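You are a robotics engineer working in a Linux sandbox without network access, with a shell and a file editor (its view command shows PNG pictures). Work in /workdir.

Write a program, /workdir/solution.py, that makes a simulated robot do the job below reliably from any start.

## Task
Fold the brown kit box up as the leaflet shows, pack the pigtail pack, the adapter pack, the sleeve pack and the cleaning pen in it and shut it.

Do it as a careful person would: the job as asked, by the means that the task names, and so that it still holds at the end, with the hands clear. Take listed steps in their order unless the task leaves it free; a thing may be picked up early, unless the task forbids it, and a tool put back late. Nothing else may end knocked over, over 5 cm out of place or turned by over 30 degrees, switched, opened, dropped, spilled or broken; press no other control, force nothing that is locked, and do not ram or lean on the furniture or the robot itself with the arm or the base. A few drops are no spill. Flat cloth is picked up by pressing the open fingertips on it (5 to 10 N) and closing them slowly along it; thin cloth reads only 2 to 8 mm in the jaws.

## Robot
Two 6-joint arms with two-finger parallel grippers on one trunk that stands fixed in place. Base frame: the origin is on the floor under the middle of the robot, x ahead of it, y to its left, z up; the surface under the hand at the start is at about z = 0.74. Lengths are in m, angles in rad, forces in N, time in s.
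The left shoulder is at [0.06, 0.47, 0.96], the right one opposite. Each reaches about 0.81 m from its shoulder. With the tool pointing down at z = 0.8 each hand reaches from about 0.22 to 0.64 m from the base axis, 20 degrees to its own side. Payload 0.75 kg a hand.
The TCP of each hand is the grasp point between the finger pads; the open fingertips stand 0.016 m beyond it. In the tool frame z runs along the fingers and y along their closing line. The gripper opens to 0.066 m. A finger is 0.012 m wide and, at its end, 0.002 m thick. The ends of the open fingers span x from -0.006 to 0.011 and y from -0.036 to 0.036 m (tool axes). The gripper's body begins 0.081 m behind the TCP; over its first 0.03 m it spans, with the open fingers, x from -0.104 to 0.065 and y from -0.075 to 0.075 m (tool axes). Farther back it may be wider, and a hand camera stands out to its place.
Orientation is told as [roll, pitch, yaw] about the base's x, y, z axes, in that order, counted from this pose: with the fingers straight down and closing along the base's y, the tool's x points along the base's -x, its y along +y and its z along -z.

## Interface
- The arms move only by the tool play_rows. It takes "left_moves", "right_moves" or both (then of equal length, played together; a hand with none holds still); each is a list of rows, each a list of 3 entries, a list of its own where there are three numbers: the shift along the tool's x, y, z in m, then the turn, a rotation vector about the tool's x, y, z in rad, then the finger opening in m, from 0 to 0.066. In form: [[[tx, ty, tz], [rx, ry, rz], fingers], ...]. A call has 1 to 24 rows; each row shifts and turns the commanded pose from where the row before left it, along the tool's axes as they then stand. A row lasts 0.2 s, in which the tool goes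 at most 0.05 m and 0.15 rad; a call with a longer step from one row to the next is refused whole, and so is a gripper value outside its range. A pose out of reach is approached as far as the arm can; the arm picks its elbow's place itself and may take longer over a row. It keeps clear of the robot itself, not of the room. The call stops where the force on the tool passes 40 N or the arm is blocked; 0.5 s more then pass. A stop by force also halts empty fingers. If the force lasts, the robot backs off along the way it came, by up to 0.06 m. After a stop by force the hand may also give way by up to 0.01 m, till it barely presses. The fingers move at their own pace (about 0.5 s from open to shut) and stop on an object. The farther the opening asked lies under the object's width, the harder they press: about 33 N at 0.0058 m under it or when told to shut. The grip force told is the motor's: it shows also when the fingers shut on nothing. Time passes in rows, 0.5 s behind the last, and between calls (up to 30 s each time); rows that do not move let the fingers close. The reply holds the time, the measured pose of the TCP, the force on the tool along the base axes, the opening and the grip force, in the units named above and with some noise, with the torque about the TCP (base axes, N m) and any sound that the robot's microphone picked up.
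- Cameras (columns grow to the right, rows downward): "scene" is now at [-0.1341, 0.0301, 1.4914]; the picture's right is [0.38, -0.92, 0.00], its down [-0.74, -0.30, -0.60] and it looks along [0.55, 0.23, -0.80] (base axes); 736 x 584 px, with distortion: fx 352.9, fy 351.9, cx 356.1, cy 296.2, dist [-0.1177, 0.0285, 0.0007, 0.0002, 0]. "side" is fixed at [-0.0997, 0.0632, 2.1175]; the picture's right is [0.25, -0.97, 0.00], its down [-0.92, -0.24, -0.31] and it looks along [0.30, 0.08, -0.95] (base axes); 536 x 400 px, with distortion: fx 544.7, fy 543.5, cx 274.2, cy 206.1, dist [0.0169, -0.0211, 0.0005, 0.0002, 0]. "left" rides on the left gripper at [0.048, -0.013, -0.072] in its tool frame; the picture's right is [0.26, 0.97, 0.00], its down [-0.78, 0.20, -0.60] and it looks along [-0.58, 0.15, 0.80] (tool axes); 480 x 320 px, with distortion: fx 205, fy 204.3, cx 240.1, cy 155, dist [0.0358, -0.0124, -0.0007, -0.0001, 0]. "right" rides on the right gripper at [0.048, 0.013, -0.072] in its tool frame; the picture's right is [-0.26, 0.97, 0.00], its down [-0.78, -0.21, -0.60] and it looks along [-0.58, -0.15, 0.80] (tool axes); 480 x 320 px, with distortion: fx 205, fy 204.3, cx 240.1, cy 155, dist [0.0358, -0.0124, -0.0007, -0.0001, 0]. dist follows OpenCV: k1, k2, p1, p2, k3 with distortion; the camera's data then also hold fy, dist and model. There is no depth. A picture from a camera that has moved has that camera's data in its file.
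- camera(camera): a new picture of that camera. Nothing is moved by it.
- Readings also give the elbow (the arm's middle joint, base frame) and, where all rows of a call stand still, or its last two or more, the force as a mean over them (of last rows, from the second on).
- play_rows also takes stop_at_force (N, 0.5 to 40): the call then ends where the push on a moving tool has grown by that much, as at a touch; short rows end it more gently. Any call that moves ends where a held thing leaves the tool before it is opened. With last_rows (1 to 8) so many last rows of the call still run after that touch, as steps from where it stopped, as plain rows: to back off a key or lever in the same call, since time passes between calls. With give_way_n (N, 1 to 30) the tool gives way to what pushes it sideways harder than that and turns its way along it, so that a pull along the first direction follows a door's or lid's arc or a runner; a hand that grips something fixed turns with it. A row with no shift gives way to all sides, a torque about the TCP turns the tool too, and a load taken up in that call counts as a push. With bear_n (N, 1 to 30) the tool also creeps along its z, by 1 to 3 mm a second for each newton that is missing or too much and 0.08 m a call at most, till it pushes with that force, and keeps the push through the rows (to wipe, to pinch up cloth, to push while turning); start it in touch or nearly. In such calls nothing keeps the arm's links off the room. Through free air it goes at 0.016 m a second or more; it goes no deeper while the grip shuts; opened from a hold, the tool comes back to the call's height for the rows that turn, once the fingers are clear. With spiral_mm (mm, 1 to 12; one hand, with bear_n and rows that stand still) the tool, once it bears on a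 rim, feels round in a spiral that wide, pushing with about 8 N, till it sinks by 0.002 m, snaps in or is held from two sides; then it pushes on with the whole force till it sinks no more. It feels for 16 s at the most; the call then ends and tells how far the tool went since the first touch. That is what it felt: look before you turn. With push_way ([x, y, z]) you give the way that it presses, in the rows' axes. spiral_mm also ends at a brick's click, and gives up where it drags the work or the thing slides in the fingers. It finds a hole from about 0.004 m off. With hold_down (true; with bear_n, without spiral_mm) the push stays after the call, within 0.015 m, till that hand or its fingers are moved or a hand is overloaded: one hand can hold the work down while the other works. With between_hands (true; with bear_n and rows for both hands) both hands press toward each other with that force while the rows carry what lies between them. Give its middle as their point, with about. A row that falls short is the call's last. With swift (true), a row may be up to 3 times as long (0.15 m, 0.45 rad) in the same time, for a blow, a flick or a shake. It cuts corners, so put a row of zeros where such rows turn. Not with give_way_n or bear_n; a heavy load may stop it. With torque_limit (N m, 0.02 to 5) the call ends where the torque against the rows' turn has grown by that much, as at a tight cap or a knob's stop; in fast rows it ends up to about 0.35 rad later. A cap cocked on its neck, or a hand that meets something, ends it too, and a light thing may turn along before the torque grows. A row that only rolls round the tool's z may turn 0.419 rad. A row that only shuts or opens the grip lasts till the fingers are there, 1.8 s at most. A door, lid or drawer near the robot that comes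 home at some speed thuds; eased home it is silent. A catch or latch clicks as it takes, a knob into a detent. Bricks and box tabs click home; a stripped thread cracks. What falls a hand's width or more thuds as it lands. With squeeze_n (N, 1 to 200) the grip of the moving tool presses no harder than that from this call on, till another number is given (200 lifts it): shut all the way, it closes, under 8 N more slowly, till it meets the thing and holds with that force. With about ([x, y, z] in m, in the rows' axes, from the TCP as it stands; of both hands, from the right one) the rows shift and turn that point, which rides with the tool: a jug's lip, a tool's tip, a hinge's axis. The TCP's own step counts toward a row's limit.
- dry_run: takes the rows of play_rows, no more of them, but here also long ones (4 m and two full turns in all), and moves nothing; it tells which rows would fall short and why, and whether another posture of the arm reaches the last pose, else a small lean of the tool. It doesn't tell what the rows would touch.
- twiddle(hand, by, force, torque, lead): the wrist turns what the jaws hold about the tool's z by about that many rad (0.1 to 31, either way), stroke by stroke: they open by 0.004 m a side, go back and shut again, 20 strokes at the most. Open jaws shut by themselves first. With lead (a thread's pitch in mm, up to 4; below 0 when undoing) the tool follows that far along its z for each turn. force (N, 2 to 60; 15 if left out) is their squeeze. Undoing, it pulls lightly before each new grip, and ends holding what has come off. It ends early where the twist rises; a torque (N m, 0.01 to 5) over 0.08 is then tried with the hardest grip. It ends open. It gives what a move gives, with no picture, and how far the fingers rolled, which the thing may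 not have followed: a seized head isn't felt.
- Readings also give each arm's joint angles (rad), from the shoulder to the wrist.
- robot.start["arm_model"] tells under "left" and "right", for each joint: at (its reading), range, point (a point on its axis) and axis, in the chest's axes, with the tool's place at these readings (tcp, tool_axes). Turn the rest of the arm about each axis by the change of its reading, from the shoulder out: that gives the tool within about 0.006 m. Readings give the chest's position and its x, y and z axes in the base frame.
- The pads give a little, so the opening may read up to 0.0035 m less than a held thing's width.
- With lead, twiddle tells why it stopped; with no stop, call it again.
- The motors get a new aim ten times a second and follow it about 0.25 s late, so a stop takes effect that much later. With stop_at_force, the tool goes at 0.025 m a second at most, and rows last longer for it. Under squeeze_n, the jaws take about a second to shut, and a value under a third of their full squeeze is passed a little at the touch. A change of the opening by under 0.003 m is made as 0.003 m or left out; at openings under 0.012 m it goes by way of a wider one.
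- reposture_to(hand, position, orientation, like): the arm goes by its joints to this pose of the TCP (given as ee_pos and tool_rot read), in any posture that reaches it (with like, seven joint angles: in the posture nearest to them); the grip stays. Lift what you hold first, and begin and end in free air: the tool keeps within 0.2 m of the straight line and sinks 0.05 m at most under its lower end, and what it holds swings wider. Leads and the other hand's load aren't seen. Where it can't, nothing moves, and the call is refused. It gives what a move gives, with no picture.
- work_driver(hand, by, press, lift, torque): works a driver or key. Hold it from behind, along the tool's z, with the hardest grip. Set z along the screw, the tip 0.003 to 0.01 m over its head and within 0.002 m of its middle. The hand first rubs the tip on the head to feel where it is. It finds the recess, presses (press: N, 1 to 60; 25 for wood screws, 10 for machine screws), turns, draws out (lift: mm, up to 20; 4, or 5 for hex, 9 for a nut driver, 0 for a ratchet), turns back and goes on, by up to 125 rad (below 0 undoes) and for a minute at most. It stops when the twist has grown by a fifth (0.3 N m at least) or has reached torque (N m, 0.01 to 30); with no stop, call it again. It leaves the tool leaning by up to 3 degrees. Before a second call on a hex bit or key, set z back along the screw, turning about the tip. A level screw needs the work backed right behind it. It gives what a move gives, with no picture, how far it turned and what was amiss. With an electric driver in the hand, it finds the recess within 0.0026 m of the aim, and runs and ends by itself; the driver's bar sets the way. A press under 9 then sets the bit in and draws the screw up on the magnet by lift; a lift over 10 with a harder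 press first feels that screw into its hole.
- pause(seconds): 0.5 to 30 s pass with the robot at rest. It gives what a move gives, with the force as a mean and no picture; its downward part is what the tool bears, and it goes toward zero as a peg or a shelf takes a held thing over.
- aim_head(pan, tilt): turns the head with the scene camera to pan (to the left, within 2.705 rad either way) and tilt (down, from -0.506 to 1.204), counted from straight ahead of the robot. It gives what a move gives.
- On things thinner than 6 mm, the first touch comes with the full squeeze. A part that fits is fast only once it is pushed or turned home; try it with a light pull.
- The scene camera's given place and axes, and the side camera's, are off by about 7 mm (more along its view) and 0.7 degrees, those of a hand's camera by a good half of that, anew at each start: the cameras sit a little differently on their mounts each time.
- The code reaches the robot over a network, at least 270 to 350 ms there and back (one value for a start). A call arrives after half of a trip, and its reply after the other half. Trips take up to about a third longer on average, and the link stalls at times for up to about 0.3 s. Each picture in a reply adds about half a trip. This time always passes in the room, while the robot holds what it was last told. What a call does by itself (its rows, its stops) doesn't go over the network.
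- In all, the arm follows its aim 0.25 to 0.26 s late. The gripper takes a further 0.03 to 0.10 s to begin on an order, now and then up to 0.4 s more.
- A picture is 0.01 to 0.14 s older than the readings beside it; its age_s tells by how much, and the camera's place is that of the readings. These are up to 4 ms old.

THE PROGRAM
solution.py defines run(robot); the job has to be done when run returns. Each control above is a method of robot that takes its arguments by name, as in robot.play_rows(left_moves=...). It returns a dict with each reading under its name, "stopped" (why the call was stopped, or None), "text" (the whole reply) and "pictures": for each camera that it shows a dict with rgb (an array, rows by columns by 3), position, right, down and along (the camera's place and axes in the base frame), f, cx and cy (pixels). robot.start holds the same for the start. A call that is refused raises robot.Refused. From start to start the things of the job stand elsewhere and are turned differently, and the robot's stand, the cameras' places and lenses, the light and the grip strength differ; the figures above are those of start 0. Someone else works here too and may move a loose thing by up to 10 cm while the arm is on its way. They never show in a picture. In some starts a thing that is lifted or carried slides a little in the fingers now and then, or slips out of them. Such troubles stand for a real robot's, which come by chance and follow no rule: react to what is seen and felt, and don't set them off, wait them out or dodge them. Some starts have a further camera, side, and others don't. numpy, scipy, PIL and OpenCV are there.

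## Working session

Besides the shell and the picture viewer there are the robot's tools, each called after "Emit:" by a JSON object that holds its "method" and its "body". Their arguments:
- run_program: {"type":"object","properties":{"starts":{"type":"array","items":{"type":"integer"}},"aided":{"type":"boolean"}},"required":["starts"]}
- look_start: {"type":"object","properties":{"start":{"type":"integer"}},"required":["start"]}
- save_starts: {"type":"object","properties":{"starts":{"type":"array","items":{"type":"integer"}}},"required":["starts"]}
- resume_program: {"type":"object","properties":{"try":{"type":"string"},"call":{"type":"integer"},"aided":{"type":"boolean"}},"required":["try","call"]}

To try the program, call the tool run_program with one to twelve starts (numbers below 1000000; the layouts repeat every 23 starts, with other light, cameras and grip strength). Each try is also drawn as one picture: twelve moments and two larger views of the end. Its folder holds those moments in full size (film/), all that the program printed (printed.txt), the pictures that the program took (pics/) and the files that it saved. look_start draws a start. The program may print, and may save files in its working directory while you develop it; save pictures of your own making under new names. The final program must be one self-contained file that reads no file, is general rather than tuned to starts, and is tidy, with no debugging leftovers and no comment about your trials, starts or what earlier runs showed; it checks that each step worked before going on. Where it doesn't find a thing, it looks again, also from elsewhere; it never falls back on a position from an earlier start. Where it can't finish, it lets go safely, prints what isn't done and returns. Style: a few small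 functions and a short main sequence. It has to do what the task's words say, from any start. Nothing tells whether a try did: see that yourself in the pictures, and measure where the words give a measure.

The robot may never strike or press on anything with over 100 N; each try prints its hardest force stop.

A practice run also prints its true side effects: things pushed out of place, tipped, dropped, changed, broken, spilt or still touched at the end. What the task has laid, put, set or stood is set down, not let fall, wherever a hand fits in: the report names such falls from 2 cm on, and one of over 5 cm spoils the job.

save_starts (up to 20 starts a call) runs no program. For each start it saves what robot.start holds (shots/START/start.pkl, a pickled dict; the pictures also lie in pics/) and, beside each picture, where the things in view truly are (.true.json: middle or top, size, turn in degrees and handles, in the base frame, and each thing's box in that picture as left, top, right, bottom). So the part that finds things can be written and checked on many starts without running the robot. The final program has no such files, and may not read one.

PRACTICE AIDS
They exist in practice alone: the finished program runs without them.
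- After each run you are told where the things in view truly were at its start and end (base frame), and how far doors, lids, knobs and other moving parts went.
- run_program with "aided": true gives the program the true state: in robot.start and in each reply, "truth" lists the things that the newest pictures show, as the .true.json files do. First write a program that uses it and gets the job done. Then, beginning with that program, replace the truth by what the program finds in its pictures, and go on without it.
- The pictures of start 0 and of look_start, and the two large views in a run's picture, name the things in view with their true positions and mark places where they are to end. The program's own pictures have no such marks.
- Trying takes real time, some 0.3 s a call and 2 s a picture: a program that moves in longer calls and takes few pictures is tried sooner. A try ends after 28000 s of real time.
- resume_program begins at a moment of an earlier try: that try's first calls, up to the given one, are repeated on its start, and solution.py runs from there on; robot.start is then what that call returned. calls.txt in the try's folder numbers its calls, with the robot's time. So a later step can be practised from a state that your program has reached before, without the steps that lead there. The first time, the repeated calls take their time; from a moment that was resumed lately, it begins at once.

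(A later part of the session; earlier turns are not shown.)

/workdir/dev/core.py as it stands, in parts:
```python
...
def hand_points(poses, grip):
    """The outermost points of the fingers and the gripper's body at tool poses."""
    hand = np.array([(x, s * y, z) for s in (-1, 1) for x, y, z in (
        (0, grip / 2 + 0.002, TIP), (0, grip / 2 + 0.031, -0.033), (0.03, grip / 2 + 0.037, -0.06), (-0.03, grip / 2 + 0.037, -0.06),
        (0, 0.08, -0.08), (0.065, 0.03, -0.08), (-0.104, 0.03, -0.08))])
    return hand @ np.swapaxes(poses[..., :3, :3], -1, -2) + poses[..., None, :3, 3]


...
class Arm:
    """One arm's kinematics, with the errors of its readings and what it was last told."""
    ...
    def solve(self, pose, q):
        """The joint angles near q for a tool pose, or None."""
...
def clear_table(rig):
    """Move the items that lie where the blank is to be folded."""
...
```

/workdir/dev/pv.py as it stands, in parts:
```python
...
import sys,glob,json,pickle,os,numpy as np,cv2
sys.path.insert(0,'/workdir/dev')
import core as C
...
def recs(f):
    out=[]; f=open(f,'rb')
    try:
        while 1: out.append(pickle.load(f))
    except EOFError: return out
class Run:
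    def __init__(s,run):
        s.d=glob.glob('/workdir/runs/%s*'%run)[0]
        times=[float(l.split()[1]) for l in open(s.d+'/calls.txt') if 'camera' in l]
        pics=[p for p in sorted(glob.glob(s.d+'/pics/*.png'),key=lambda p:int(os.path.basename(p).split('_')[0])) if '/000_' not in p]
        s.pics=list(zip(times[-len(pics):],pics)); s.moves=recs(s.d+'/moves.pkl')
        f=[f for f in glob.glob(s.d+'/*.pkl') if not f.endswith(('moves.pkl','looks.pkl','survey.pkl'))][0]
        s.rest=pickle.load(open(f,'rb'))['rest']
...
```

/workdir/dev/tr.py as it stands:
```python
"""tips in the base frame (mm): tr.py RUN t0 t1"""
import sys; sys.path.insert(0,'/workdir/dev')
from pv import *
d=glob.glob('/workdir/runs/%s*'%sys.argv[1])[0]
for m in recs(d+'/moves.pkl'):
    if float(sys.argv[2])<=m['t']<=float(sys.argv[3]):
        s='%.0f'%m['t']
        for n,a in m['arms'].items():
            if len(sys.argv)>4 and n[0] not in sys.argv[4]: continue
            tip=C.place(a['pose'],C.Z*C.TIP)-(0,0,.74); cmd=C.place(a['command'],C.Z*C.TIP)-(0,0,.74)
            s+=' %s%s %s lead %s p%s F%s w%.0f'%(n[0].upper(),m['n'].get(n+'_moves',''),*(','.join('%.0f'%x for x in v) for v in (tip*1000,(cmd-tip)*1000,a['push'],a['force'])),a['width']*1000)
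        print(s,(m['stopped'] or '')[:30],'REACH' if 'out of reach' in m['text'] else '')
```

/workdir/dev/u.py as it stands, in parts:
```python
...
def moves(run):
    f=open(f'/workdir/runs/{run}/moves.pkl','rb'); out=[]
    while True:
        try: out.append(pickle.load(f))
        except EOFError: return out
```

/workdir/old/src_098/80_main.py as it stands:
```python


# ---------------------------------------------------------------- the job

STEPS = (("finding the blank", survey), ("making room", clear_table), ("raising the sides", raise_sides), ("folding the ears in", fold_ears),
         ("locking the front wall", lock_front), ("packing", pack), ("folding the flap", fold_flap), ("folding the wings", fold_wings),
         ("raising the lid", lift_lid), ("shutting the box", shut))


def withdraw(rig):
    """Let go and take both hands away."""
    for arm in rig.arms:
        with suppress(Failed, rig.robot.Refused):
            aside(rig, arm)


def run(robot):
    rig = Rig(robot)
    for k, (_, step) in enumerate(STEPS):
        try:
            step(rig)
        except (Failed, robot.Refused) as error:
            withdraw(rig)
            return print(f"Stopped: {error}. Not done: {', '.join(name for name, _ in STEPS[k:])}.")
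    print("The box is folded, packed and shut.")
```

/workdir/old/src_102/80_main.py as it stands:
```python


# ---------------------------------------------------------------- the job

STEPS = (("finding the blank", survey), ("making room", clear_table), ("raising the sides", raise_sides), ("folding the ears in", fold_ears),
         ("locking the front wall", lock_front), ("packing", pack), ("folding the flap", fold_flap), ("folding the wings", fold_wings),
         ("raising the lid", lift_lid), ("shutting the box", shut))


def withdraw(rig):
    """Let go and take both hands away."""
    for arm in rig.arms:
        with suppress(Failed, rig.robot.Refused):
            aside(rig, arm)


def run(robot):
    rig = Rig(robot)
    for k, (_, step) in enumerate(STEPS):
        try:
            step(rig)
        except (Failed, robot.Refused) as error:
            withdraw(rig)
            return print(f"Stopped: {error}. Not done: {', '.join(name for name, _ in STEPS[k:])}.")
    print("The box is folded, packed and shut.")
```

```bash
cd /workdir; sed -n '/===== near_side/,$p' runs/113_start112/log.txt | grep -v "^   [cas]\|^   pig\|^   pressed\|^saved\|^  File\|^    \|^<run\|^located" | uniq | cut -c1-190 | head -34; sed -n '/===== near_wing/,/===== lift/p' runs/113_start93/log.txt | grep -v "^   [cas]\|^   pig\|^   pressed\|^saved\|^  File\|^    \|^<run\|^located" | uniq | cut -c1-190 | head -24
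```

```text
===== near_side
station 0.399 0.195 [0.389 0.205] 0.0 0.0
station 0.399 0.195 [0.389 0.215] 1.0 0.0
station 0.399 0.195 [0.389 0.205] 0.0 0.0
station 0.399 0.195 [0.399 0.145] 4.0 0.004
station 0.399 0.195 [0.389 0.205] 0.0 0.0
station 0.399 0.195 [0.389 0.205] 0.0 -0.0
 290 seated gf 9.2 shift -2.0 [0.385 0.205 -1] [-7 -2  8] [51 -3  3] F [17 -8 20] w58.8 
 294 lifted gf 0.0 [0.384 0.205 -1] [-35  -4  46] [20 -2 40] F [ 1  0 -6] w56.0 
station 0.399 0.195 [0.389 0.205] 0.0 -0.0
 311 seated gf 0.1 shift -10.0 [0.381 0.207 -1] [-28  -6  11] [28 -2  4] F [ 1 -1 -1] w56.0 
 314 lifted gf 0.1 [0.380 0.207 -1] [-42  -2  46] [14  0 39] F [-1 -1 -6] w56.0 
station 0.399 0.195 [0.389 0.205] 0.0 -0.0
 331 seated gf 0.0 shift -10.0 [0.379 0.208 -1] [-27  -6  10] [28 -2  3] F [ 2  0 -2] w56.0 
 335 lifted gf 0.0 [0.379 0.208 -1] [-37  -2  46] [18  1 40] F [-1  1 -6] w56.0 
station 0.399 0.195 [0.389 0.205] 0.0 0.0
station 0.399 0.195 [0.389 0.205] -0.0 0.0
 356 seated gf 0.0 shift -10.0 [0.386 0.204 -1] [-27  -4  11] [29  0  4] F [1 0 0] w56.0 
 360 lifted gf 0.0 [0.386 0.204 -1] [-34   0  45] [21  2 39] F [ 1  0 -5] w56.0 
station 0.399 0.195 [0.389 0.205] -0.0 0.0
 377 seated gf 0.0 shift -10.0 [0.386 0.204 -1] [-27  -5  12] [28 -1  5] F [ 1 -1 -3] w56.0 
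 381 lifted gf 0.1 [0.386 0.204 -1] [-33   1  46] [23  3 39] F [ 1  0 -6] w56.0 
station 0.399 0.195 [0.389 0.205] -0.0 0.0
 398 seated gf 0.1 shift -10.0 [0.385 0.204 -1] [-24  -6  11] [32 -1  4] F [-1  1 -5] w56.0 
 402 lifted gf 0.0 [0.385 0.204 -1] [-29   2  46] [27  4 39] F [ 0  0 -6] w56.0 
station 0.399 0.195 [0.389 0.205] -0.0 0.0
FAILED raise the near side the near side could not be lifted 
station 0.399 0.195 [0.389 0.205] 0.0 0.0
station 0.399 0.195 [0.389 0.205] -1.0 0.001
station 0.399 0.195 [0.389 0.205] 0.0 0.0
station 0.399 0.195 [0.389 0.205] -1.0 0.001
station 0.399 0.195 [0.389 0.205] 0.0 0.0
station 0.399 0.195 [0.389 0.205] -1.0 0.001
 460 seated gf 0.1 shift -5.5 [0.385 0.205 -2] [-9  1  9] [46  3  3] F [-3  3 -4] w56.0 
===== near_wing
station 0.388 -0.11 [ 0.388 -0.11 ] 3.0 -0.0
station 0.388 -0.11 [ 0.388 -0.11 ] 3.0 0.003
station 0.388 -0.11 [ 0.388 -0.11 ] 1.0 0.008
1237 seated gf 9.6 shift 0.0 [0.378 -0.110 2] [-14  -2   4] [45 -3 -1] F [ 19 -10   5] w58.8 
1241 lifted gf 0.1 [0.378 -0.110 2] Lw=3 [-43  -5  38] [12 -2 32] F [ 1  0 -6] w56.0 
station 0.388 -0.11 [ 0.388 -0.11 ] 2.0 0.004
1257 seated gf 10.0 shift -0.5 [0.380 -0.111 2] Lw=-0 [-16   1   6] [43  0  1] F [20 -9 12] w59.2 
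1261 lifted gf 5.1 [0.380 -0.111 2] Lw=35 [-23   0  32] [34 -1 27] F [11 -4 -6] w57.6 
1264 set [0.380 -0.111 2] Lw=13 [-11  -2  14] [45 -2  9] F [ 3 -5  3] w56.0 
   STOP 1266.6 None left hand out of reach, approached as far as the arm can: row 4 (row 4: the arm can't take that pose from this posture; short by 0.005 m and 0.017 rad)
FAILED fold the near wing the left hand was stopped: None   work(rig, arm, [mark(width + 10, 3, leans[0]), mark(width, 2, leans[0], (0, 0, -2))] + arc[:upright], 8, wait=1)

station 0.388 -0.11 [ 0.388 -0.11 ] 2.0 0.005
station 0.388 -0.11 [ 0.388 -0.11 ] 1.0 0.008
station 0.388 -0.11 [ 0.388 -0.11 ] 2.0 0.004
   STOP 1319.2 None left hand out of reach, approached as far as the arm can: row 4 (row 4: the arm can't take that pose from this posture; short by 0.004 m and 0.017 rad)
FAILED fold the near wing the left hand was stopped: None   work(rig, arm, [mark(width + 10, 3, leans[0]), mark(width, 2, leans[0], (0, 0, -2))] + arc[:upright], 8, wait=1)

station 0.388 -0.11 [ 0.388 -0.11 ] 2.0 0.005
1366 upright gf 2.2 [0.385 -0.116 1] Lw=103 [-64   0  39] [-8  0 32] F [11 -3  5] w56.8 
1370 folded gf 1.4 [0.384 -0.116 1] Lw=172 [-87   0  14] [-32   1   7] F [ 5 -6 24] w56.4 
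1379 near wing [0.384 -0.116 1] Lw=97 [-121  450  321] [-92 498 321] F [ 0  0 -4] w56.0 
===== lift_lid
```

```bash
cd /workdir; python3 dev/tr.py 113_start112 283 316 l; python3 dev/tr.py 113_start112 452 461 l; grep -h "seated" runs/113_start*/log.txt | awk '{print $4}' | sort -n | tr '\n' ' '; for d in runs/113*; do echo $d; grep "^station 0.399" $d/log.txt | tail -1; done; grep "^leaflet" runs/113_start112/log.txt; grep "^located" runs/113_start112/log.txt | sed -n '20,32p'
```

```text
285 L17 261,188,85 lead -3,-8,-6 p0,0,0 F0,-0,3 w56  
287 L5 269,191,15 lead -1,-10,-7 p0,0,0 F-1,2,4 w56  
290 L11 271,191,5 lead 22,-11,1 p9,0,-3 F-17,8,20 w59  
294 L10 300,192,43 lead 4,-14,4 p6,0,0 F-1,0,-6 w56  
297 L8 267,192,15 lead 1,-12,-7 p0,0,0 F-2,4,3 w56  
298 L3 257,185,85 lead 2,-12,5 p0,0,0 F0,-0,-5 w56  
301 L 257,185,85 lead 2,-12,4 p0,0,0 F2,-0,-5 w56  
302 L 257,185,85 lead 2,-12,4 p0,0,0 F2,-2,-5 w56  
304 L1 257,185,86 lead 2,-12,4 p0,0,0 F1,-1,-4 w56  
305 L1 253,189,84 lead -1,-10,2 p0,0,0 F3,-6,-3 w56  
307 L5 263,193,15 lead -0,-11,-6 p0,0,0 F-3,3,4 w56  
311 L12 288,195,8 lead 1,-14,0 p11,0,-3 F-1,1,-1 w56  
314 L11 302,191,43 lead 2,-13,5 p6,0,0 F1,1,-6 w56  
455 L17 244,188,87 lead -3,-7,-8 p0,0,0 F1,-2,3 w56  
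457 L5 267,193,15 lead -0,-11,-5 p0,0,0 F-3,3,3 w56  
460 L11 273,189,6 lead -0,-11,1 p9,-0,-3 F3,-4,-4 w56  
0.0 0.0 0.0 0.0 0.0 0.0 0.1 0.1 0.1 0.1 0.1 0.1 0.1 0.1 0.1 0.1 0.1 0.2 1.1 2.0 3.0 4.8 4.8 5.2 5.5 6.1 6.2 6.5 6.8 6.9 7.0 7.0 7.3 7.4 7.5 7.8 7.8 7.9 7.9 8.0 8.0 8.1 8.1 8.1 8.1 8.2 8.2 8.2 8.3 8.4 8.4 8.4 8.5 8.5 8.6 8.6 8.6 8.7 8.7 8.8 8.8 8.8 8.8 9.0 9.0 9.2 9.2 9.4 9.4 9.5 9.6 9.6 9.6 9.8 10.0 10.0 10.1 10.2 10.3 10.8 runs/113_start107
station 0.399 0.195 [0.399 0.195] 1.0 0.011
runs/113_start111
station 0.399 0.195 [0.399 0.195] 3.0 0.011
runs/113_start112
station 0.399 0.195 [0.389 0.205] -4.0 0.001
runs/113_start93
station 0.399 0.195 [0.399 0.195] 1.0 0.011
runs/113_start97
station 0.399 0.195 [0.399 0.195] 2.0 0.011
runs/113_start99
station 0.399 0.195 [0.399 0.195] 2.0 0.011
leaflet [ 0.515  0.285 -0.18 ] 11.0
leaflet [ 0.515  0.285 -0.18 ] 11.0
located [0.377 0.212] 0.1 {} [(265, 3885)] [0.380 0.207 -1]
located [0.377 0.212] 0.1 {} [(267, 3906)] [0.380 0.207 -1]
located [0.376 0.213] 0.0 {} [(262, 3805)] [0.379 0.208 -1]
located [0.388 0.209] -0.0 {} [(269, 3627)] [0.390 0.204 -1]
located [0.384 0.208] -0.0 {} [(270, 3697)] [0.387 0.204 -1]
located [0.384 0.208] -0.0 {} [(269, 3756)] [0.386 0.204 -1]
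located [0.383 0.208] -0.0 {} [(269, 3777)] [0.386 0.204 -1]
located [0.383 0.209] -0.1 {} [(275, 3740)] [0.386 0.204 -1]
located [0.383 0.209] -0.1 {} [(272, 3737)] [0.386 0.204 -1]
located [0.383 0.209] -0.1 {} [(274, 3669)] [0.385 0.204 -1]
located [0.38  0.213] -0.5 {} [(351, 6041)] [0.382 0.208 -2]
located [0.392 0.195] -0.5 {} [(342, 5920)] [0.394 0.191 -2]
located [0.385 0.21 ] -0.7 {} [(347, 5944)] [0.388 0.205 -2]
```

```bash
cd /workdir; cat > dev/t12.py <<'E'
"""joint readings, aims and commands against their limits: t12.py RUN l|r t0 t1"""
import sys; sys.path.insert(0,'/workdir/dev')
from pv import *
d=glob.glob('/workdir/runs/%s*'%sys.argv[1])[0]; k='lr'.index(sys.argv[2])
A=C.Arm.__new__(C.Arm); A.__dict__.update(pickle.load(open(d+'/clear_table.pkl','rb'))['arms'][k])
print('limits',A.limits.T.round(2).tolist(),'offset',A.offset.round(3))
for m in recs(d+'/moves.pkl'):
    if float(sys.argv[3])<=m['t']<=float(sys.argv[4]):
        a=m['arms'][A.name]; c=A.solve(a['command'],a['q'])
        print('%.0f'%m['t'],'q',a['q'].round(2),'cmd',None if c is None else c.round(2),'bias',(1000*a['bias']).round(),'minx %.3f'%min((x for x,_,z in C.hand_points(a['command'],a['grip']) if z<.85),default=1),'REACH' if 'out of reach' in m['text'] else '')
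E
python3 dev/t12.py 113_start93 l 1262 1269;  python3 dev/t12.py 113_start93 l 1358 1371
```

```text
limits [[-3.05, -1.82, 0.03, -3.05, -1.83, -3.05], [3.05, 1.22, 3.11, 3.05, 2.2, 3.05]] offset [ 0.036  0.019 -0.025 -0.116  0.03   0.056]
1264 q [ 1.02  0.45  2.01 -0.02  0.62  2.72] cmd [ 1.02  0.46  2.   -0.01  0.63  2.7 ] bias [14. -7.  1.  7. -5.  1.] minx 0.180 
1267 q [0.91 0.36 2.33 0.98 0.1  1.64] cmd [0.69 0.33 2.28 1.51 0.23 0.95] bias [14. -7.  1.  7. -5.  1.] minx 0.260 REACH
limits [[-3.05, -1.82, 0.03, -3.05, -1.83, -3.05], [3.05, 1.22, 3.11, 3.05, 2.2, 3.05]] offset [ 0.036  0.019 -0.025 -0.116  0.03   0.056]
1358 q [1.01 0.25 2.02 0.02 0.81 2.65] cmd [1.03 0.25 2.02 0.01 0.8  2.67] bias [ 18. -10.   3.   3.  -7.   9.] minx 0.221 
1360 q [ 0.99  0.44  2.04 -0.    0.62  2.66] cmd [ 1.01  0.43  2.04 -0.01  0.6   2.69] bias [ 18. -10.   3.   3.  -7.   9.] minx 0.180 
1366 q [0.7  0.34 2.26 1.37 0.25 1.07] cmd [0.69 0.34 2.26 1.44 0.24 1.01] bias [ 24. -13.   5.  -1. -11.  16.] minx 0.265 
1370 q [0.65 0.45 2.19 1.52 0.27 0.89] cmd [0.66 0.47 2.22 1.57 0.25 0.83] bias [ 24. -13.   5.  -1. -11.  16.] minx 0.257 
```

```bash
cd /workdir; wc -c src/*; cat src/58_room.py src/59_moves.py
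```

```text
 4472 src/05_debug.py
 2350 src/10_geom.py
12562 src/20_arm.py
 2766 src/30_view.py
 7984 src/40_blank.py
 7766 src/45_box.py
 2268 src/50_survey.py
 7454 src/55_items.py
 3404 src/58_room.py
 6133 src/59_moves.py
 7922 src/60_fold.py
 6552 src/65_front.py
 9535 src/70_pack.py
 6634 src/75_close.py
 1369 src/80_main.py
89171 total


# ---------------------------------------------------------------- room to work in

def off_leaflet(rig, points):
    """How far points are in front of the leaflet or beside it."""
    behind, aside, up = np.moveaxis(place(np.linalg.inv(rig.leaflet), points), -1, 0)
    return np.maximum(0.577 * up - behind, np.abs(aside) - 0.21)


def room(rig, arm, poses, grip=OPEN):
    """For tool poses, how far the arm is from the end of its reach and the hand from the robot's platform and the leaflet."""
    points = hand_points(poses, grip)
    sunk = 0 if grip else 0.06  # shut fingers are there to press, and for that the command lies lower
    platform = (points[..., ::2] - PLATFORM - (0, sunk)).max(-1)
    reach = 0.594 - np.linalg.norm(poses[..., :3, 3] - 0.2 * poses[..., :3, 2] - arm.points[1], axis=-1)
    return np.minimum(reach, np.minimum(platform, off_leaflet(rig, points) - 0.005).min(-1))


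def reaching(rig, arm, points, *wanted):
    """A wanted attitude, or else the most upright one, in which the shut fingertips reach some points from above; or None."""
    for rotation in (*wanted, *(tool(spin, lean, spin) for lean in (0, 15, -15, 25, -30, 35, 45) for spin in (0, 25, -25, 50, -50))):
        poses = np.array([tip_at(point + up * Z, rotation) for point in points for up in (0, 0.08)])
        if room(rig, arm, poses, 0).min() > 0 and all(arm.posture(pose) is not None for pose in poses):
            return rotation
    return None


def off_item(name, pose, points):
    """How far points are from an item, seen from above."""
    length, width, _ = ITEMS[name]
    local = np.abs(place(np.linalg.inv(on_table(*pose)), points)[..., :2])
    return (local - (length / 2000 + 0.02 * (name == "cleaning pen"), width / 2000)).max(-1)


def off_items(rig, points, but=None):
    return np.min([np.ones(points.shape[:-1])] + [off_item(name, pose, points) for name, pose in rig.items.items() if name != but], 0)


class Site(NamedTuple):
    """Near where the box is to lie, and what has to be reached there: each an arm, its pose on the box and its opening."""
    x: float
    y: float
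    hands: list


def station(rig, site, turning=False):
    """The pose for the box nearest to a site in which it is clear of the leaflet and the hands have room."""
    shifts = np.array(list(product(np.arange(-0.08, 0.081, 0.005), np.arange(-0.2, 0.061, 0.01), [0])))
    card = np.vstack([place(pose, SLABS[name][0][:len(PANELS[name][3])]) for name, pose in panel_poses(np.eye(4), rig.folds).items()])
    best = (np.inf, None)
    for yaw in np.radians(np.arange(-20, 51, 5)) if turning else [yaw_of(rig.box)]:
        poses = np.tile(on_table(site.x, site.y, yaw), (len(shifts), 1, 1))
        poses[:, :3, 3] += shifts
        margin = np.min([off_leaflet(rig, card @ poses[0, :3, :3].T + poses[:, None, :3, 3]).min(1) - 0.003]
                        + [room(rig, arm, poses @ pose, grip) for arm, pose, grip in site.hands], 0)
        cost = np.linalg.norm(shifts, axis=1) + 0.15 * (abs(yaw) + abs(yaw - yaw_of(rig.box)) / 2) - 10 * np.minimum(margin, 0)
        best = min(best, (cost.min(), poses[cost.argmin()], margin[cost.argmin()]), key=lambda found: found[0])
    debug("station", site.x, site.y, best[1][:2, 3], np.degrees(yaw_of(best[1])).round(), round(best[2], 3))
    return best[1]


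def off_site(rig, site):
    return np.linalg.norm((station(rig, site) - rig.box)[:3, 3])


# ---------------------------------------------------------------- moves about the box (lengths in mm, angles in degrees)

def spot(base, point, rotation, side=0.0):
    """The tool pose with the fingertips, or a point aside of them, at a point of a frame."""
    return base @ tip_at(np.divide(point, 1000), rotation, side / 1000)


def pushing(pose, base, force, grip=None):
    return Mark(pose, base[:3, :3] @ force, grip)


def raised(pose, height):
    """The pose straight above, with the fingertips at least so high over the table."""
    return frame(pose[:3, :3], pose[:3, 3] + Z * max(0, TABLE + height / 1000 - place(pose, Z * TIP)[2]))


def work(rig, arm, marks, step, **options):
    """Take one hand through marks, by so many mm a row."""
    if not rig.move({arm: marks}, step / 1000, **options):
        raise Failed(f"the {arm.name} hand was stopped: {rig.reply['stopped']}")


def set_grip(rig, arm, opening, squeeze=200):
    arm.grip = min(opening / 1000, OPEN)
    rig.move({arm: [Mark(arm.goal, arm.push)]}, wait=2 if squeeze == 200 else 4, squeeze_n=squeeze)


def let_go(rig, arm):
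    """Ease off what a hand presses on."""
    if arm.push.any():
        work(rig, arm, [arm.goal, frame(position=0.01 * Z) @ arm.goal], 5)


def hop(rig, arm, pose, grip, height=85):
    """Go up, over and down to a pose."""
    let_go(rig, arm)
    rig.go(arm, raised(arm.goal, height))
    rig.go(arm, raised(pose, height), grip=grip)
    work(rig, arm, [pose], 16)
    arm.learn()


def backed(pose, distance):
    return pose @ frame(position=-distance * Z)


def release(rig, arm, grip):
    """Open the fingers and draw them back."""
    set_grip(rig, arm, 1000 * grip)
    let_go(rig, arm)
    rig.go(arm, backed(arm.goal, 0.025), raised(backed(arm.goal, 0.025), 90), step=0.02)


def aside(rig, arm):
    """Take a hand out of the way."""
    let_go(rig, arm)
    if np.linalg.norm(between(arm.goal, parked(arm))) > 0.05:
        rig.go(arm, raised(arm.goal, 110), parked(arm))


def withdraw(rig):
    """Let go and take both hands away, last the one that holds the box down."""
    for arm in sorted(rig.arms, key=lambda arm: -arm.push[2]):
        with suppress(Failed, rig.robot.Refused):
            if arm.goal[2, 3] < TABLE + 0.12:
                release(rig, arm, arm.width + 0.02 * (arm.width > 0.001))
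        with suppress(Failed, rig.robot.Refused):
            aside(rig, arm)


def other(rig, arm):
    return rig.left if arm is rig.right else rig.right


class Hold(NamedTuple):
    """Where and how a hand presses the box on the table with shut fingertips."""
    hand: str
    point: tuple
    rotation: np.ndarray
    force: float = 20

    def on(self, rig):
        return getattr(rig, self.hand), spot(np.eye(4), self.point, self.rotation), 0

    def pose(self, rig, box):
        """The tool's pose for a pose of the box, in another attitude where the hand has no room."""
        tip = place(box, np.divide(self.point, 1000))
        rotation = reaching(rig, getattr(rig, self.hand), [tip], box[:3, :3] @ self.rotation)
        if rotation is None:
            raise Failed(f"the {self.hand} hand does not reach the box")
        return tip_at(tip, rotation)


def press(rig, arm, pose, force):
    """Press down at a pose; the second half of the force is set by what the first half reads."""
    work(rig, arm, [Mark(pose, arm.push), Mark(pose, -force / 2 * Z)], 4, wait=1)
    more = np.clip(force + 4 - arm.force[2], -4, force / 2 + 2)
    work(rig, arm, [Mark(pose, arm.push - more * Z)], 4)
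    debug('   pressed', arm.name, force, round(more, 1), arm.force)


def hold(rig, how):
    """Press on the box, after a last look from just above whether it is still there."""
    arm = getattr(rig, how.hand)
    for _ in range(3):
        hop(rig, arm, frame(position=0.014 * Z) @ how.pose(rig, rig.box), 0, max(85, how.point[2] + 50))
        if locate(rig) < 0.015:
            return press(rig, arm, spot(rig.box, how.point, rig.box[:3, :3].T @ arm.goal[:3, :3]), how.force)
    raise Failed("the box does not stay in its place")


def brace(rig, arm, base, force=7):
    """Let a hand that presses on the card lean against a push that will come toward a crease."""
    work(rig, arm, [Mark(arm.goal, arm.push[2] * Z + force * base[:3, 0])], 4, wait=1)
    work(rig, arm, [Mark(arm.goal, arm.push + np.clip(0.7 * (arm.force[2] - 24), -4, 6) * Z)], 4)


def slide(rig, holds, target):
    """Draw the box to a pose with the hands that press on it, each led by the table's friction."""
    way, paths = between(rig.box, target), {}
    parts = np.linspace(0, 1, 2 + int((np.linalg.norm(way[3:]) + 0.25 * abs(way[2])) / 0.008))
    for how in holds:
        arm = getattr(rig, how.hand)
        tips = np.array([place(rig.box @ nudge(way * part) @ np.linalg.solve(rig.box, arm.goal), Z * TIP) for part in parts])
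        turning = between(arm.goal, how.pose(rig, target))[:3]
        poses = [tip_at(tip, arm.goal[:3, :3] @ turn(turning * part)) for tip, part in zip(tips, parts)]
        leads = 0.3 * unit(np.gradient(tips, axis=0))
        paths[arm] = [Mark(pose, how.force * lead + arm.push[2] * Z) for pose, lead in zip(poses, leads)] + [Mark(poses[-1], arm.push[2] * Z)]
    rig.move(paths, 0.012)
    rig.box = target


def bring(rig, site, holder, helper=None, within=0.007):
    """Slide the box to a site and keep hold of it there. It takes a second hand to turn it."""
    arm, rig.site, rig.holder = getattr(rig, holder.hand), site, holder
    for _ in range(4):
        if not arm.push.any() or np.linalg.norm(1000 * place(np.linalg.solve(rig.box, arm.pose), Z * TIP) - holder.point) > 12:
            hold(rig, holder)
        target = station(rig, site, helper is not None)
        if abs(between(rig.box, target)[2]) > np.radians(4):
            hold(rig, helper)
            slide(rig, [holder, helper], target)
            aside(rig, other(rig, arm))
        elif off_site(rig, site) > within:
            slide(rig, [holder], station(rig, site))
        else:
            return
        locate(rig)
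    require(off_site(rig, site) < 0.02, "the box could not be slid")
```

```bash
cd /workdir; cat src/20_arm.py src/80_main.py
```

```text
# ---------------------------------------------------------------- arms

JOINTS = [0, 1, 3, 4, 5, 6]
SLACK = np.array([2.9, 11.3, 7.3, 2.5, 3.5, 2]) * 1e-3  # how far each joint trails its command
STIFFNESS = np.array([43, 265, 227, 78, 37, 10.4])  # N m per rad
FIRM = 12  # beyond this downward push, in N, a change of the push takes up no more slack
PLATFORM = (0.175, 0.85)  # the x and z within which the robot's own platform lies


def hand_points(poses, grip):
    """The outermost points of the fingers and the gripper's body at tool poses."""
    hand = np.array([(x, s * y, z) for s in (-1, 1) for x, y, z in (
        (0, grip / 2 + 0.002, TIP), (0, grip / 2 + 0.031, -0.033), (0.03, grip / 2 + 0.037, -0.06), (-0.03, grip / 2 + 0.037, -0.06),
        (0, 0.08, -0.08), (0.065, 0.03, -0.08), (-0.104, 0.03, -0.08))])
    return hand @ np.swapaxes(poses[..., :3, :3], -1, -2) + poses[..., None, :3, 3]


def stop_row(reply):
    """How many rows of a stopped call were played to their end."""
    found = re.search(r"row (\d+)", reply["stopped"])
    return int(found.group(1)) - 1 if found else 0


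class Mark(NamedTuple):
    """A true tool pose, the force that the fingertips are to put on things there, and the opening."""
    pose: np.ndarray
    push: np.ndarray = np.zeros(3)
    grip: float = None

    def toward(self, other, part):
        step = between(self.pose, other.pose)
        grip = None if other.grip is None else self.grip + (other.grip - self.grip) * part
        return Mark(self.pose @ nudge(step * part), self.push + (other.push - self.push) * part, grip)


class Arm:
    """One arm's kinematics, with the errors of its readings and what it was last told."""

    def __init__(self, name, reading):
        model = reading["arm_model"][name]
        chest = np.array(reading["chest position"])
        self.name = name
        self.axes = unit(np.array(model["axis"])[JOINTS])
        self.points = np.array(model["point"])[JOINTS] + chest
        self.rest = np.array(model["at"])[JOINTS]
        self.limits = np.array(model["range"])[JOINTS]
        self.home = frame(turn(turn_of(np.transpose(model["tool_axes"]))), model["tcp"] + chest)
        self.offset, self.bias = np.zeros((2, 6))
        self.grip = OPEN
        self.read(reading)
        self.mount = np.linalg.solve(self.read_pose, camera_pose(reading["pictures"][name]))
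        self.restart()

    def chain(self, q):
        """The tool's pose, the joints' axes and a point on each."""
        pose, axes, points = np.eye(4), [], []
        for axis, point, angle in zip(self.axes, self.points, q - self.rest):
            axes.append(pose[:3, :3] @ axis)
            points.append(place(pose, point))
            pose = pose @ hinge(axis, point, angle)
        return pose @ self.home, np.array(axes), np.array(points)

    def solve(self, pose, q):
        """The joint angles near q for a tool pose, or None."""
        for _ in range(40):
            now, axes, points = self.chain(q)
            miss = np.r_[turn_of(pose[:3, :3] @ now[:3, :3].T), pose[:3, 3] - now[:3, 3]]
            if np.abs(miss).max() < 2e-5:
                return q
            jac = np.c_[axes, np.cross(axes, now[:3, 3] - points)].T
            step = np.linalg.solve(jac.T @ jac + 1e-6 * np.eye(6), jac.T @ miss)
            q = q + step * min(1, 0.4 / np.abs(step).max())
        return None

    def read(self, reading):
        rotation = Rotation.from_euler("xyz", reading[self.name + "_tool_rot"]).as_matrix()
        self.read_pose = frame(rotation @ tool(), reading[self.name + "_ee_pos"])
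        self.q = np.array(reading[self.name + "_joint angles"])[JOINTS]
        finer = self.solve(self.read_pose, self.q)
        if finer is not None and np.abs(finer - self.q).max() < 0.02:
            self.q = finer
        self.force = np.array(reading[self.name + "_force"])
        self.width, self.grip_force = reading[self.name + "_grip_width"], reading[self.name + "_grip_force"]

    def restart(self):
        """The commanded pose is the measured one: at the start and after a stop."""
        self.slack, self.bend, self.lead = np.zeros((3, 6))
        self.push = np.zeros(3)
        self.catch_up()

    def catch_up(self):
        """Reckon the commanded pose from the measured one."""
        self.command, self.aim = self.chain(self.q + self.lead)[0], self.q

    def learn(self):
        """At rest in free air, what the joints fall short by tells how much more to lead them."""
        self.bias = self.bias + 0.3 * np.clip(self.aim - self.q, -0.025, 0.025)

    @property
    def pose(self):
        """Where the tool truly is."""
        return self.chain(self.q + self.offset)[0]

    @property
    def goal(self):
        """Where the tool is meant to be."""
        return self.chain(self.aim + self.offset)[0]

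    def within_limits(self, q):
        return q is not None and np.all(np.abs(q - self.offset - self.limits.mean(1)) < np.ptp(self.limits, axis=1) / 2 - 0.04)

    def posture(self, pose):
        """The true joint angles for a tool pose with the wrist unflipped, or None."""
        for spin in (0, 2, -2):
            q = self.solve(pose, np.r_[self.rest[:3], 0, 1.2, spin])
            if q is not None:
                q[5] = (q[5] + np.pi) % (2 * np.pi) - np.pi
                if self.within_limits(q) and q[4] > 0.15:
                    return q
        return None

    def plan(self, marks, step):
        """Joint readings, pushes and openings, row by row, on straight lines through marks."""
        last, q, path = Mark(self.goal, self.push, self.grip), self.aim + self.offset, []
        for mark in marks:
            mark = mark if isinstance(mark, Mark) else Mark(mark)
            mark = mark._replace(grip=last.grip if mark.grip is None else mark.grip)
            leg = self.straight(q, last, mark, step) or [(joints, mark.push, mark.grip) for joints in self.swing(q, mark.pose)]
            last, q = mark, leg[-1][0]
            path += [(joints - self.offset, push, grip) for joints, push, grip in leg]
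        return path

    def straight(self, q, start, end, step):
        """The rows from one mark to the next, or None where the joints can't follow or the turn is wide."""
        turning, shift = np.linalg.norm(between(start.pose, end.pose).reshape(2, 3), axis=1)
        count, leg = 1 + int(max(shift / step, turning / min(0.12, 16 * step), np.linalg.norm(end.push - start.push) / 3.1)), []
        for part in np.arange(1, count + 1) / count:
            now = start.toward(end, part)
            q = self.solve(now.pose, q)
            if turning > 1.5 or not self.within_limits(q):
                return None
            leg.append((q, now.push, now.grip))
        return leg

    def swing(self, q, pose):
        """Rows for a wide turn in free air: it goes by the joints, so that the wrist turns the right way round, and arches a little."""
        def arched(part):
            joints = q + part * (end - q)
            over = self.chain(joints)[0]
            over[2, 3] = max(over[2, 3], np.interp(part, (0, 1), heights) + 0.025 * np.sin(np.pi * part))
            higher = self.solve(over, joints)
            return higher if self.within_limits(higher) else joints

        end = self.posture(pose)
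        heights = [self.chain(q)[0][2, 3], pose[2, 3]]
        if end is None or min(heights) < TABLE + 0.075:
            raise Failed(f"the {self.name} hand does not reach {pose[:3, 3].round(3)}")
        poses = [self.chain(arched(part))[0] for part in np.linspace(0, 1, 9)]
        steps = np.array([between(a, b) for a, b in zip(poses, poses[1:])])
        count = 1 + int(8 * np.linalg.norm(steps.reshape(-1, 2, 3) / [[0.13], [0.038]], axis=2).max())
        return [arched(part) for part in np.arange(1, count + 1) / count]

    def row(self, q, push, grip):
        """The row that takes the joints to q, led by their slack, by the shoulder's sag and by what a push bends them."""
        pose, axes, points = self.chain(q)
        levers = np.cross(axes, place(pose, Z * TIP) - points)
        bend = levers @ push / STIFFNESS
        self.slack = np.clip(self.slack + (q - self.aim + (bend - self.bend) * (push[2] > -FIRM)) / 0.003, -1, 1)
        self.bend, self.push, self.grip = bend, push, grip
        self.lead = bend + self.slack * SLACK + self.bias
        reach = np.linalg.norm(place(pose, Z * -0.1)[:2] - points[1, :2])
        self.lead[1] += (reach - 0.37) * (0.03 * self.slack[1] - 0.047) - 0.003
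        command = self.chain(q + self.lead)[0]
        nearest = min((x for x, _, z in hand_points(command, grip) if z < PLATFORM[1]), default=1)
        command[0, 3] += max(0, min(PLATFORM[0] + 0.005 - nearest, pose[0, 3] - command[0, 3] + 0.01))
        step = between(self.command, command)
        step *= min(1, 0.049 / (np.linalg.norm(step[3:]) + 1e-9), 0.149 / (np.linalg.norm(step[:3]) + 1e-9))
        self.command, self.aim = self.command @ nudge(step), q
        return [step[3:].tolist(), step[:3].tolist(), float(self.grip)]


class Rig:
    """The robot: its two arms, its cameras and what is known of the box."""

    def __init__(self, robot):
        self.robot = robot
        self.left, self.right = self.arms = [Arm(name, robot.start) for name in ("left", "right")]
        self.head_error = np.eye(4)
        self.box, self.folds = on_table(0.35, 0.15, 0), {"back wall": 0, "lid": 0}
        self.leaflet, self.items, self.packed = None, {}, set()
        self.site = self.holder = None
        self.heard = ""

    def note(self, reply):
        self.reply = reply
        self.heard += reply["text"]
        for arm in self.arms:
            arm.read(reply)
        return reply

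    def move(self, paths, step=0.035, wait=0, **options):
        """Take each arm through its poses. Tells whether the way was gone without a stop."""
        plans = {arm: arm.plan(marks, step) for arm, marks in paths.items()}
        count = max(map(len, plans.values())) + wait
        for first in range(0, count, 24):
            rows = {arm.name + "_moves": [arm.row(*plan[min(k, len(plan) - 1)]) for k in range(first, min(first + 24, count))]
                    for arm, plan in plans.items()}
            reply = self.note(self.robot.play_rows(**rows, **options))
            log(self, rows, options)
            if reply["stopped"]:
                return self.resume({arm: plan[min(first + stop_row(reply), len(plan) - 1):] for arm, plan in plans.items()}, step, wait)
            if "out of reach" in reply["text"]:
                self.regain(plans)
                self.reply = reply
                return False
        return True

    def resume(self, rest, step, wait):
        """A stop slackens both arms, so a hand that held presses again. If it was a press that grew too hard, the move goes on more lightly."""
        reply = self.reply
        eased = [arm for arm in self.arms if arm.name + " hand" in reply["stopped"] and arm.push[2] < -FIRM]
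        holding = {arm: [(arm.aim, arm.push, arm.grip)] for arm in self.arms if arm not in rest and arm.push.any()}
        for arm in self.arms:
            arm.restart()
        holding, rest = ({arm: [Mark(arm.chain(q + arm.offset)[0], push * (0.85 if arm in eased else 1), grip) for q, push, grip in plan]
                          for arm, plan in plans.items()} for plans in (holding, rest))
        if holding:
            self.move(holding, 0.004)
        self.reply = reply
        return bool(eased) and self.move(rest, 1.5 * step, wait)

    def regain(self, moved):
        """After a row that fell short, only free air tells where the command is."""
        for arm in moved:
            arm.catch_up()
        if any(arm.push.any() for arm in moved):
            self.move({arm: [arm.goal, frame(position=0.05 * Z) @ arm.goal] for arm in moved}, 0.01, wait=2)
            self.regain(moved)

    def go(self, arm, *poses, grip=None, step=0.035, wait=0):
        """Move one arm through free air."""
        arm.grip = arm.grip if grip is None else grip
        if not self.move({arm: poses}, step, wait):
            raise Failed(f"the {arm.name} hand was stopped on its way: {self.reply['stopped']}")

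    def look(self, arm=None):
        """A picture from a hand, or from the head."""
        name = arm.name if arm else "scene"
        reply = self.robot.camera(camera=name)
        picture = reply["pictures"][name]
        view = View(picture, arm.pose @ arm.mount if arm else camera_pose(picture) @ self.head_error, arm)
        log_look(self, reply, view)
        return view


# ---------------------------------------------------------------- the job

STEPS = {
    "find the blank": survey,
    "make room": clear_table,
    "place the blank": place_blank,
    "raise the far side": partial(raise_side, end="far"),
    "raise the near side": partial(raise_side, end="near"),
    "fold the ears in": fold_ears,
    "crease the wall top": crease_wall_top,
    "lock the front wall": lock_front,
    "pack the items": pack,
    "fold the flap": fold_flap,
    "fold the far wing": partial(fold_wing, end="far"),
    "fold the near wing": partial(fold_wing, end="near"),
    "raise the lid": lift_lid,
    "shut the box": shut}


def attempt(rig, name):
    """Try a step a few times, with the hands taken away in between. Tells whether it worked."""
    for _ in range(4):
        try:
            STEPS[name](rig)
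            return True
        except (Failed, rig.robot.Refused) as fault:
            debug('FAILED', name, fault, __import__('traceback').format_exc()[-400:] if 'stopped' in str(fault) else '')
            print(f"Could not {name}: {fault}.")
            withdraw(rig)
    return False


def run(robot):
    rig, names = Rig(robot), list(STEPS)
    for k, name in enumerate(names):
        if not attempt(rig, name):
            return print("Not done:", ", ".join(names[k:]))
    print("The box is folded, packed and shut.")
```

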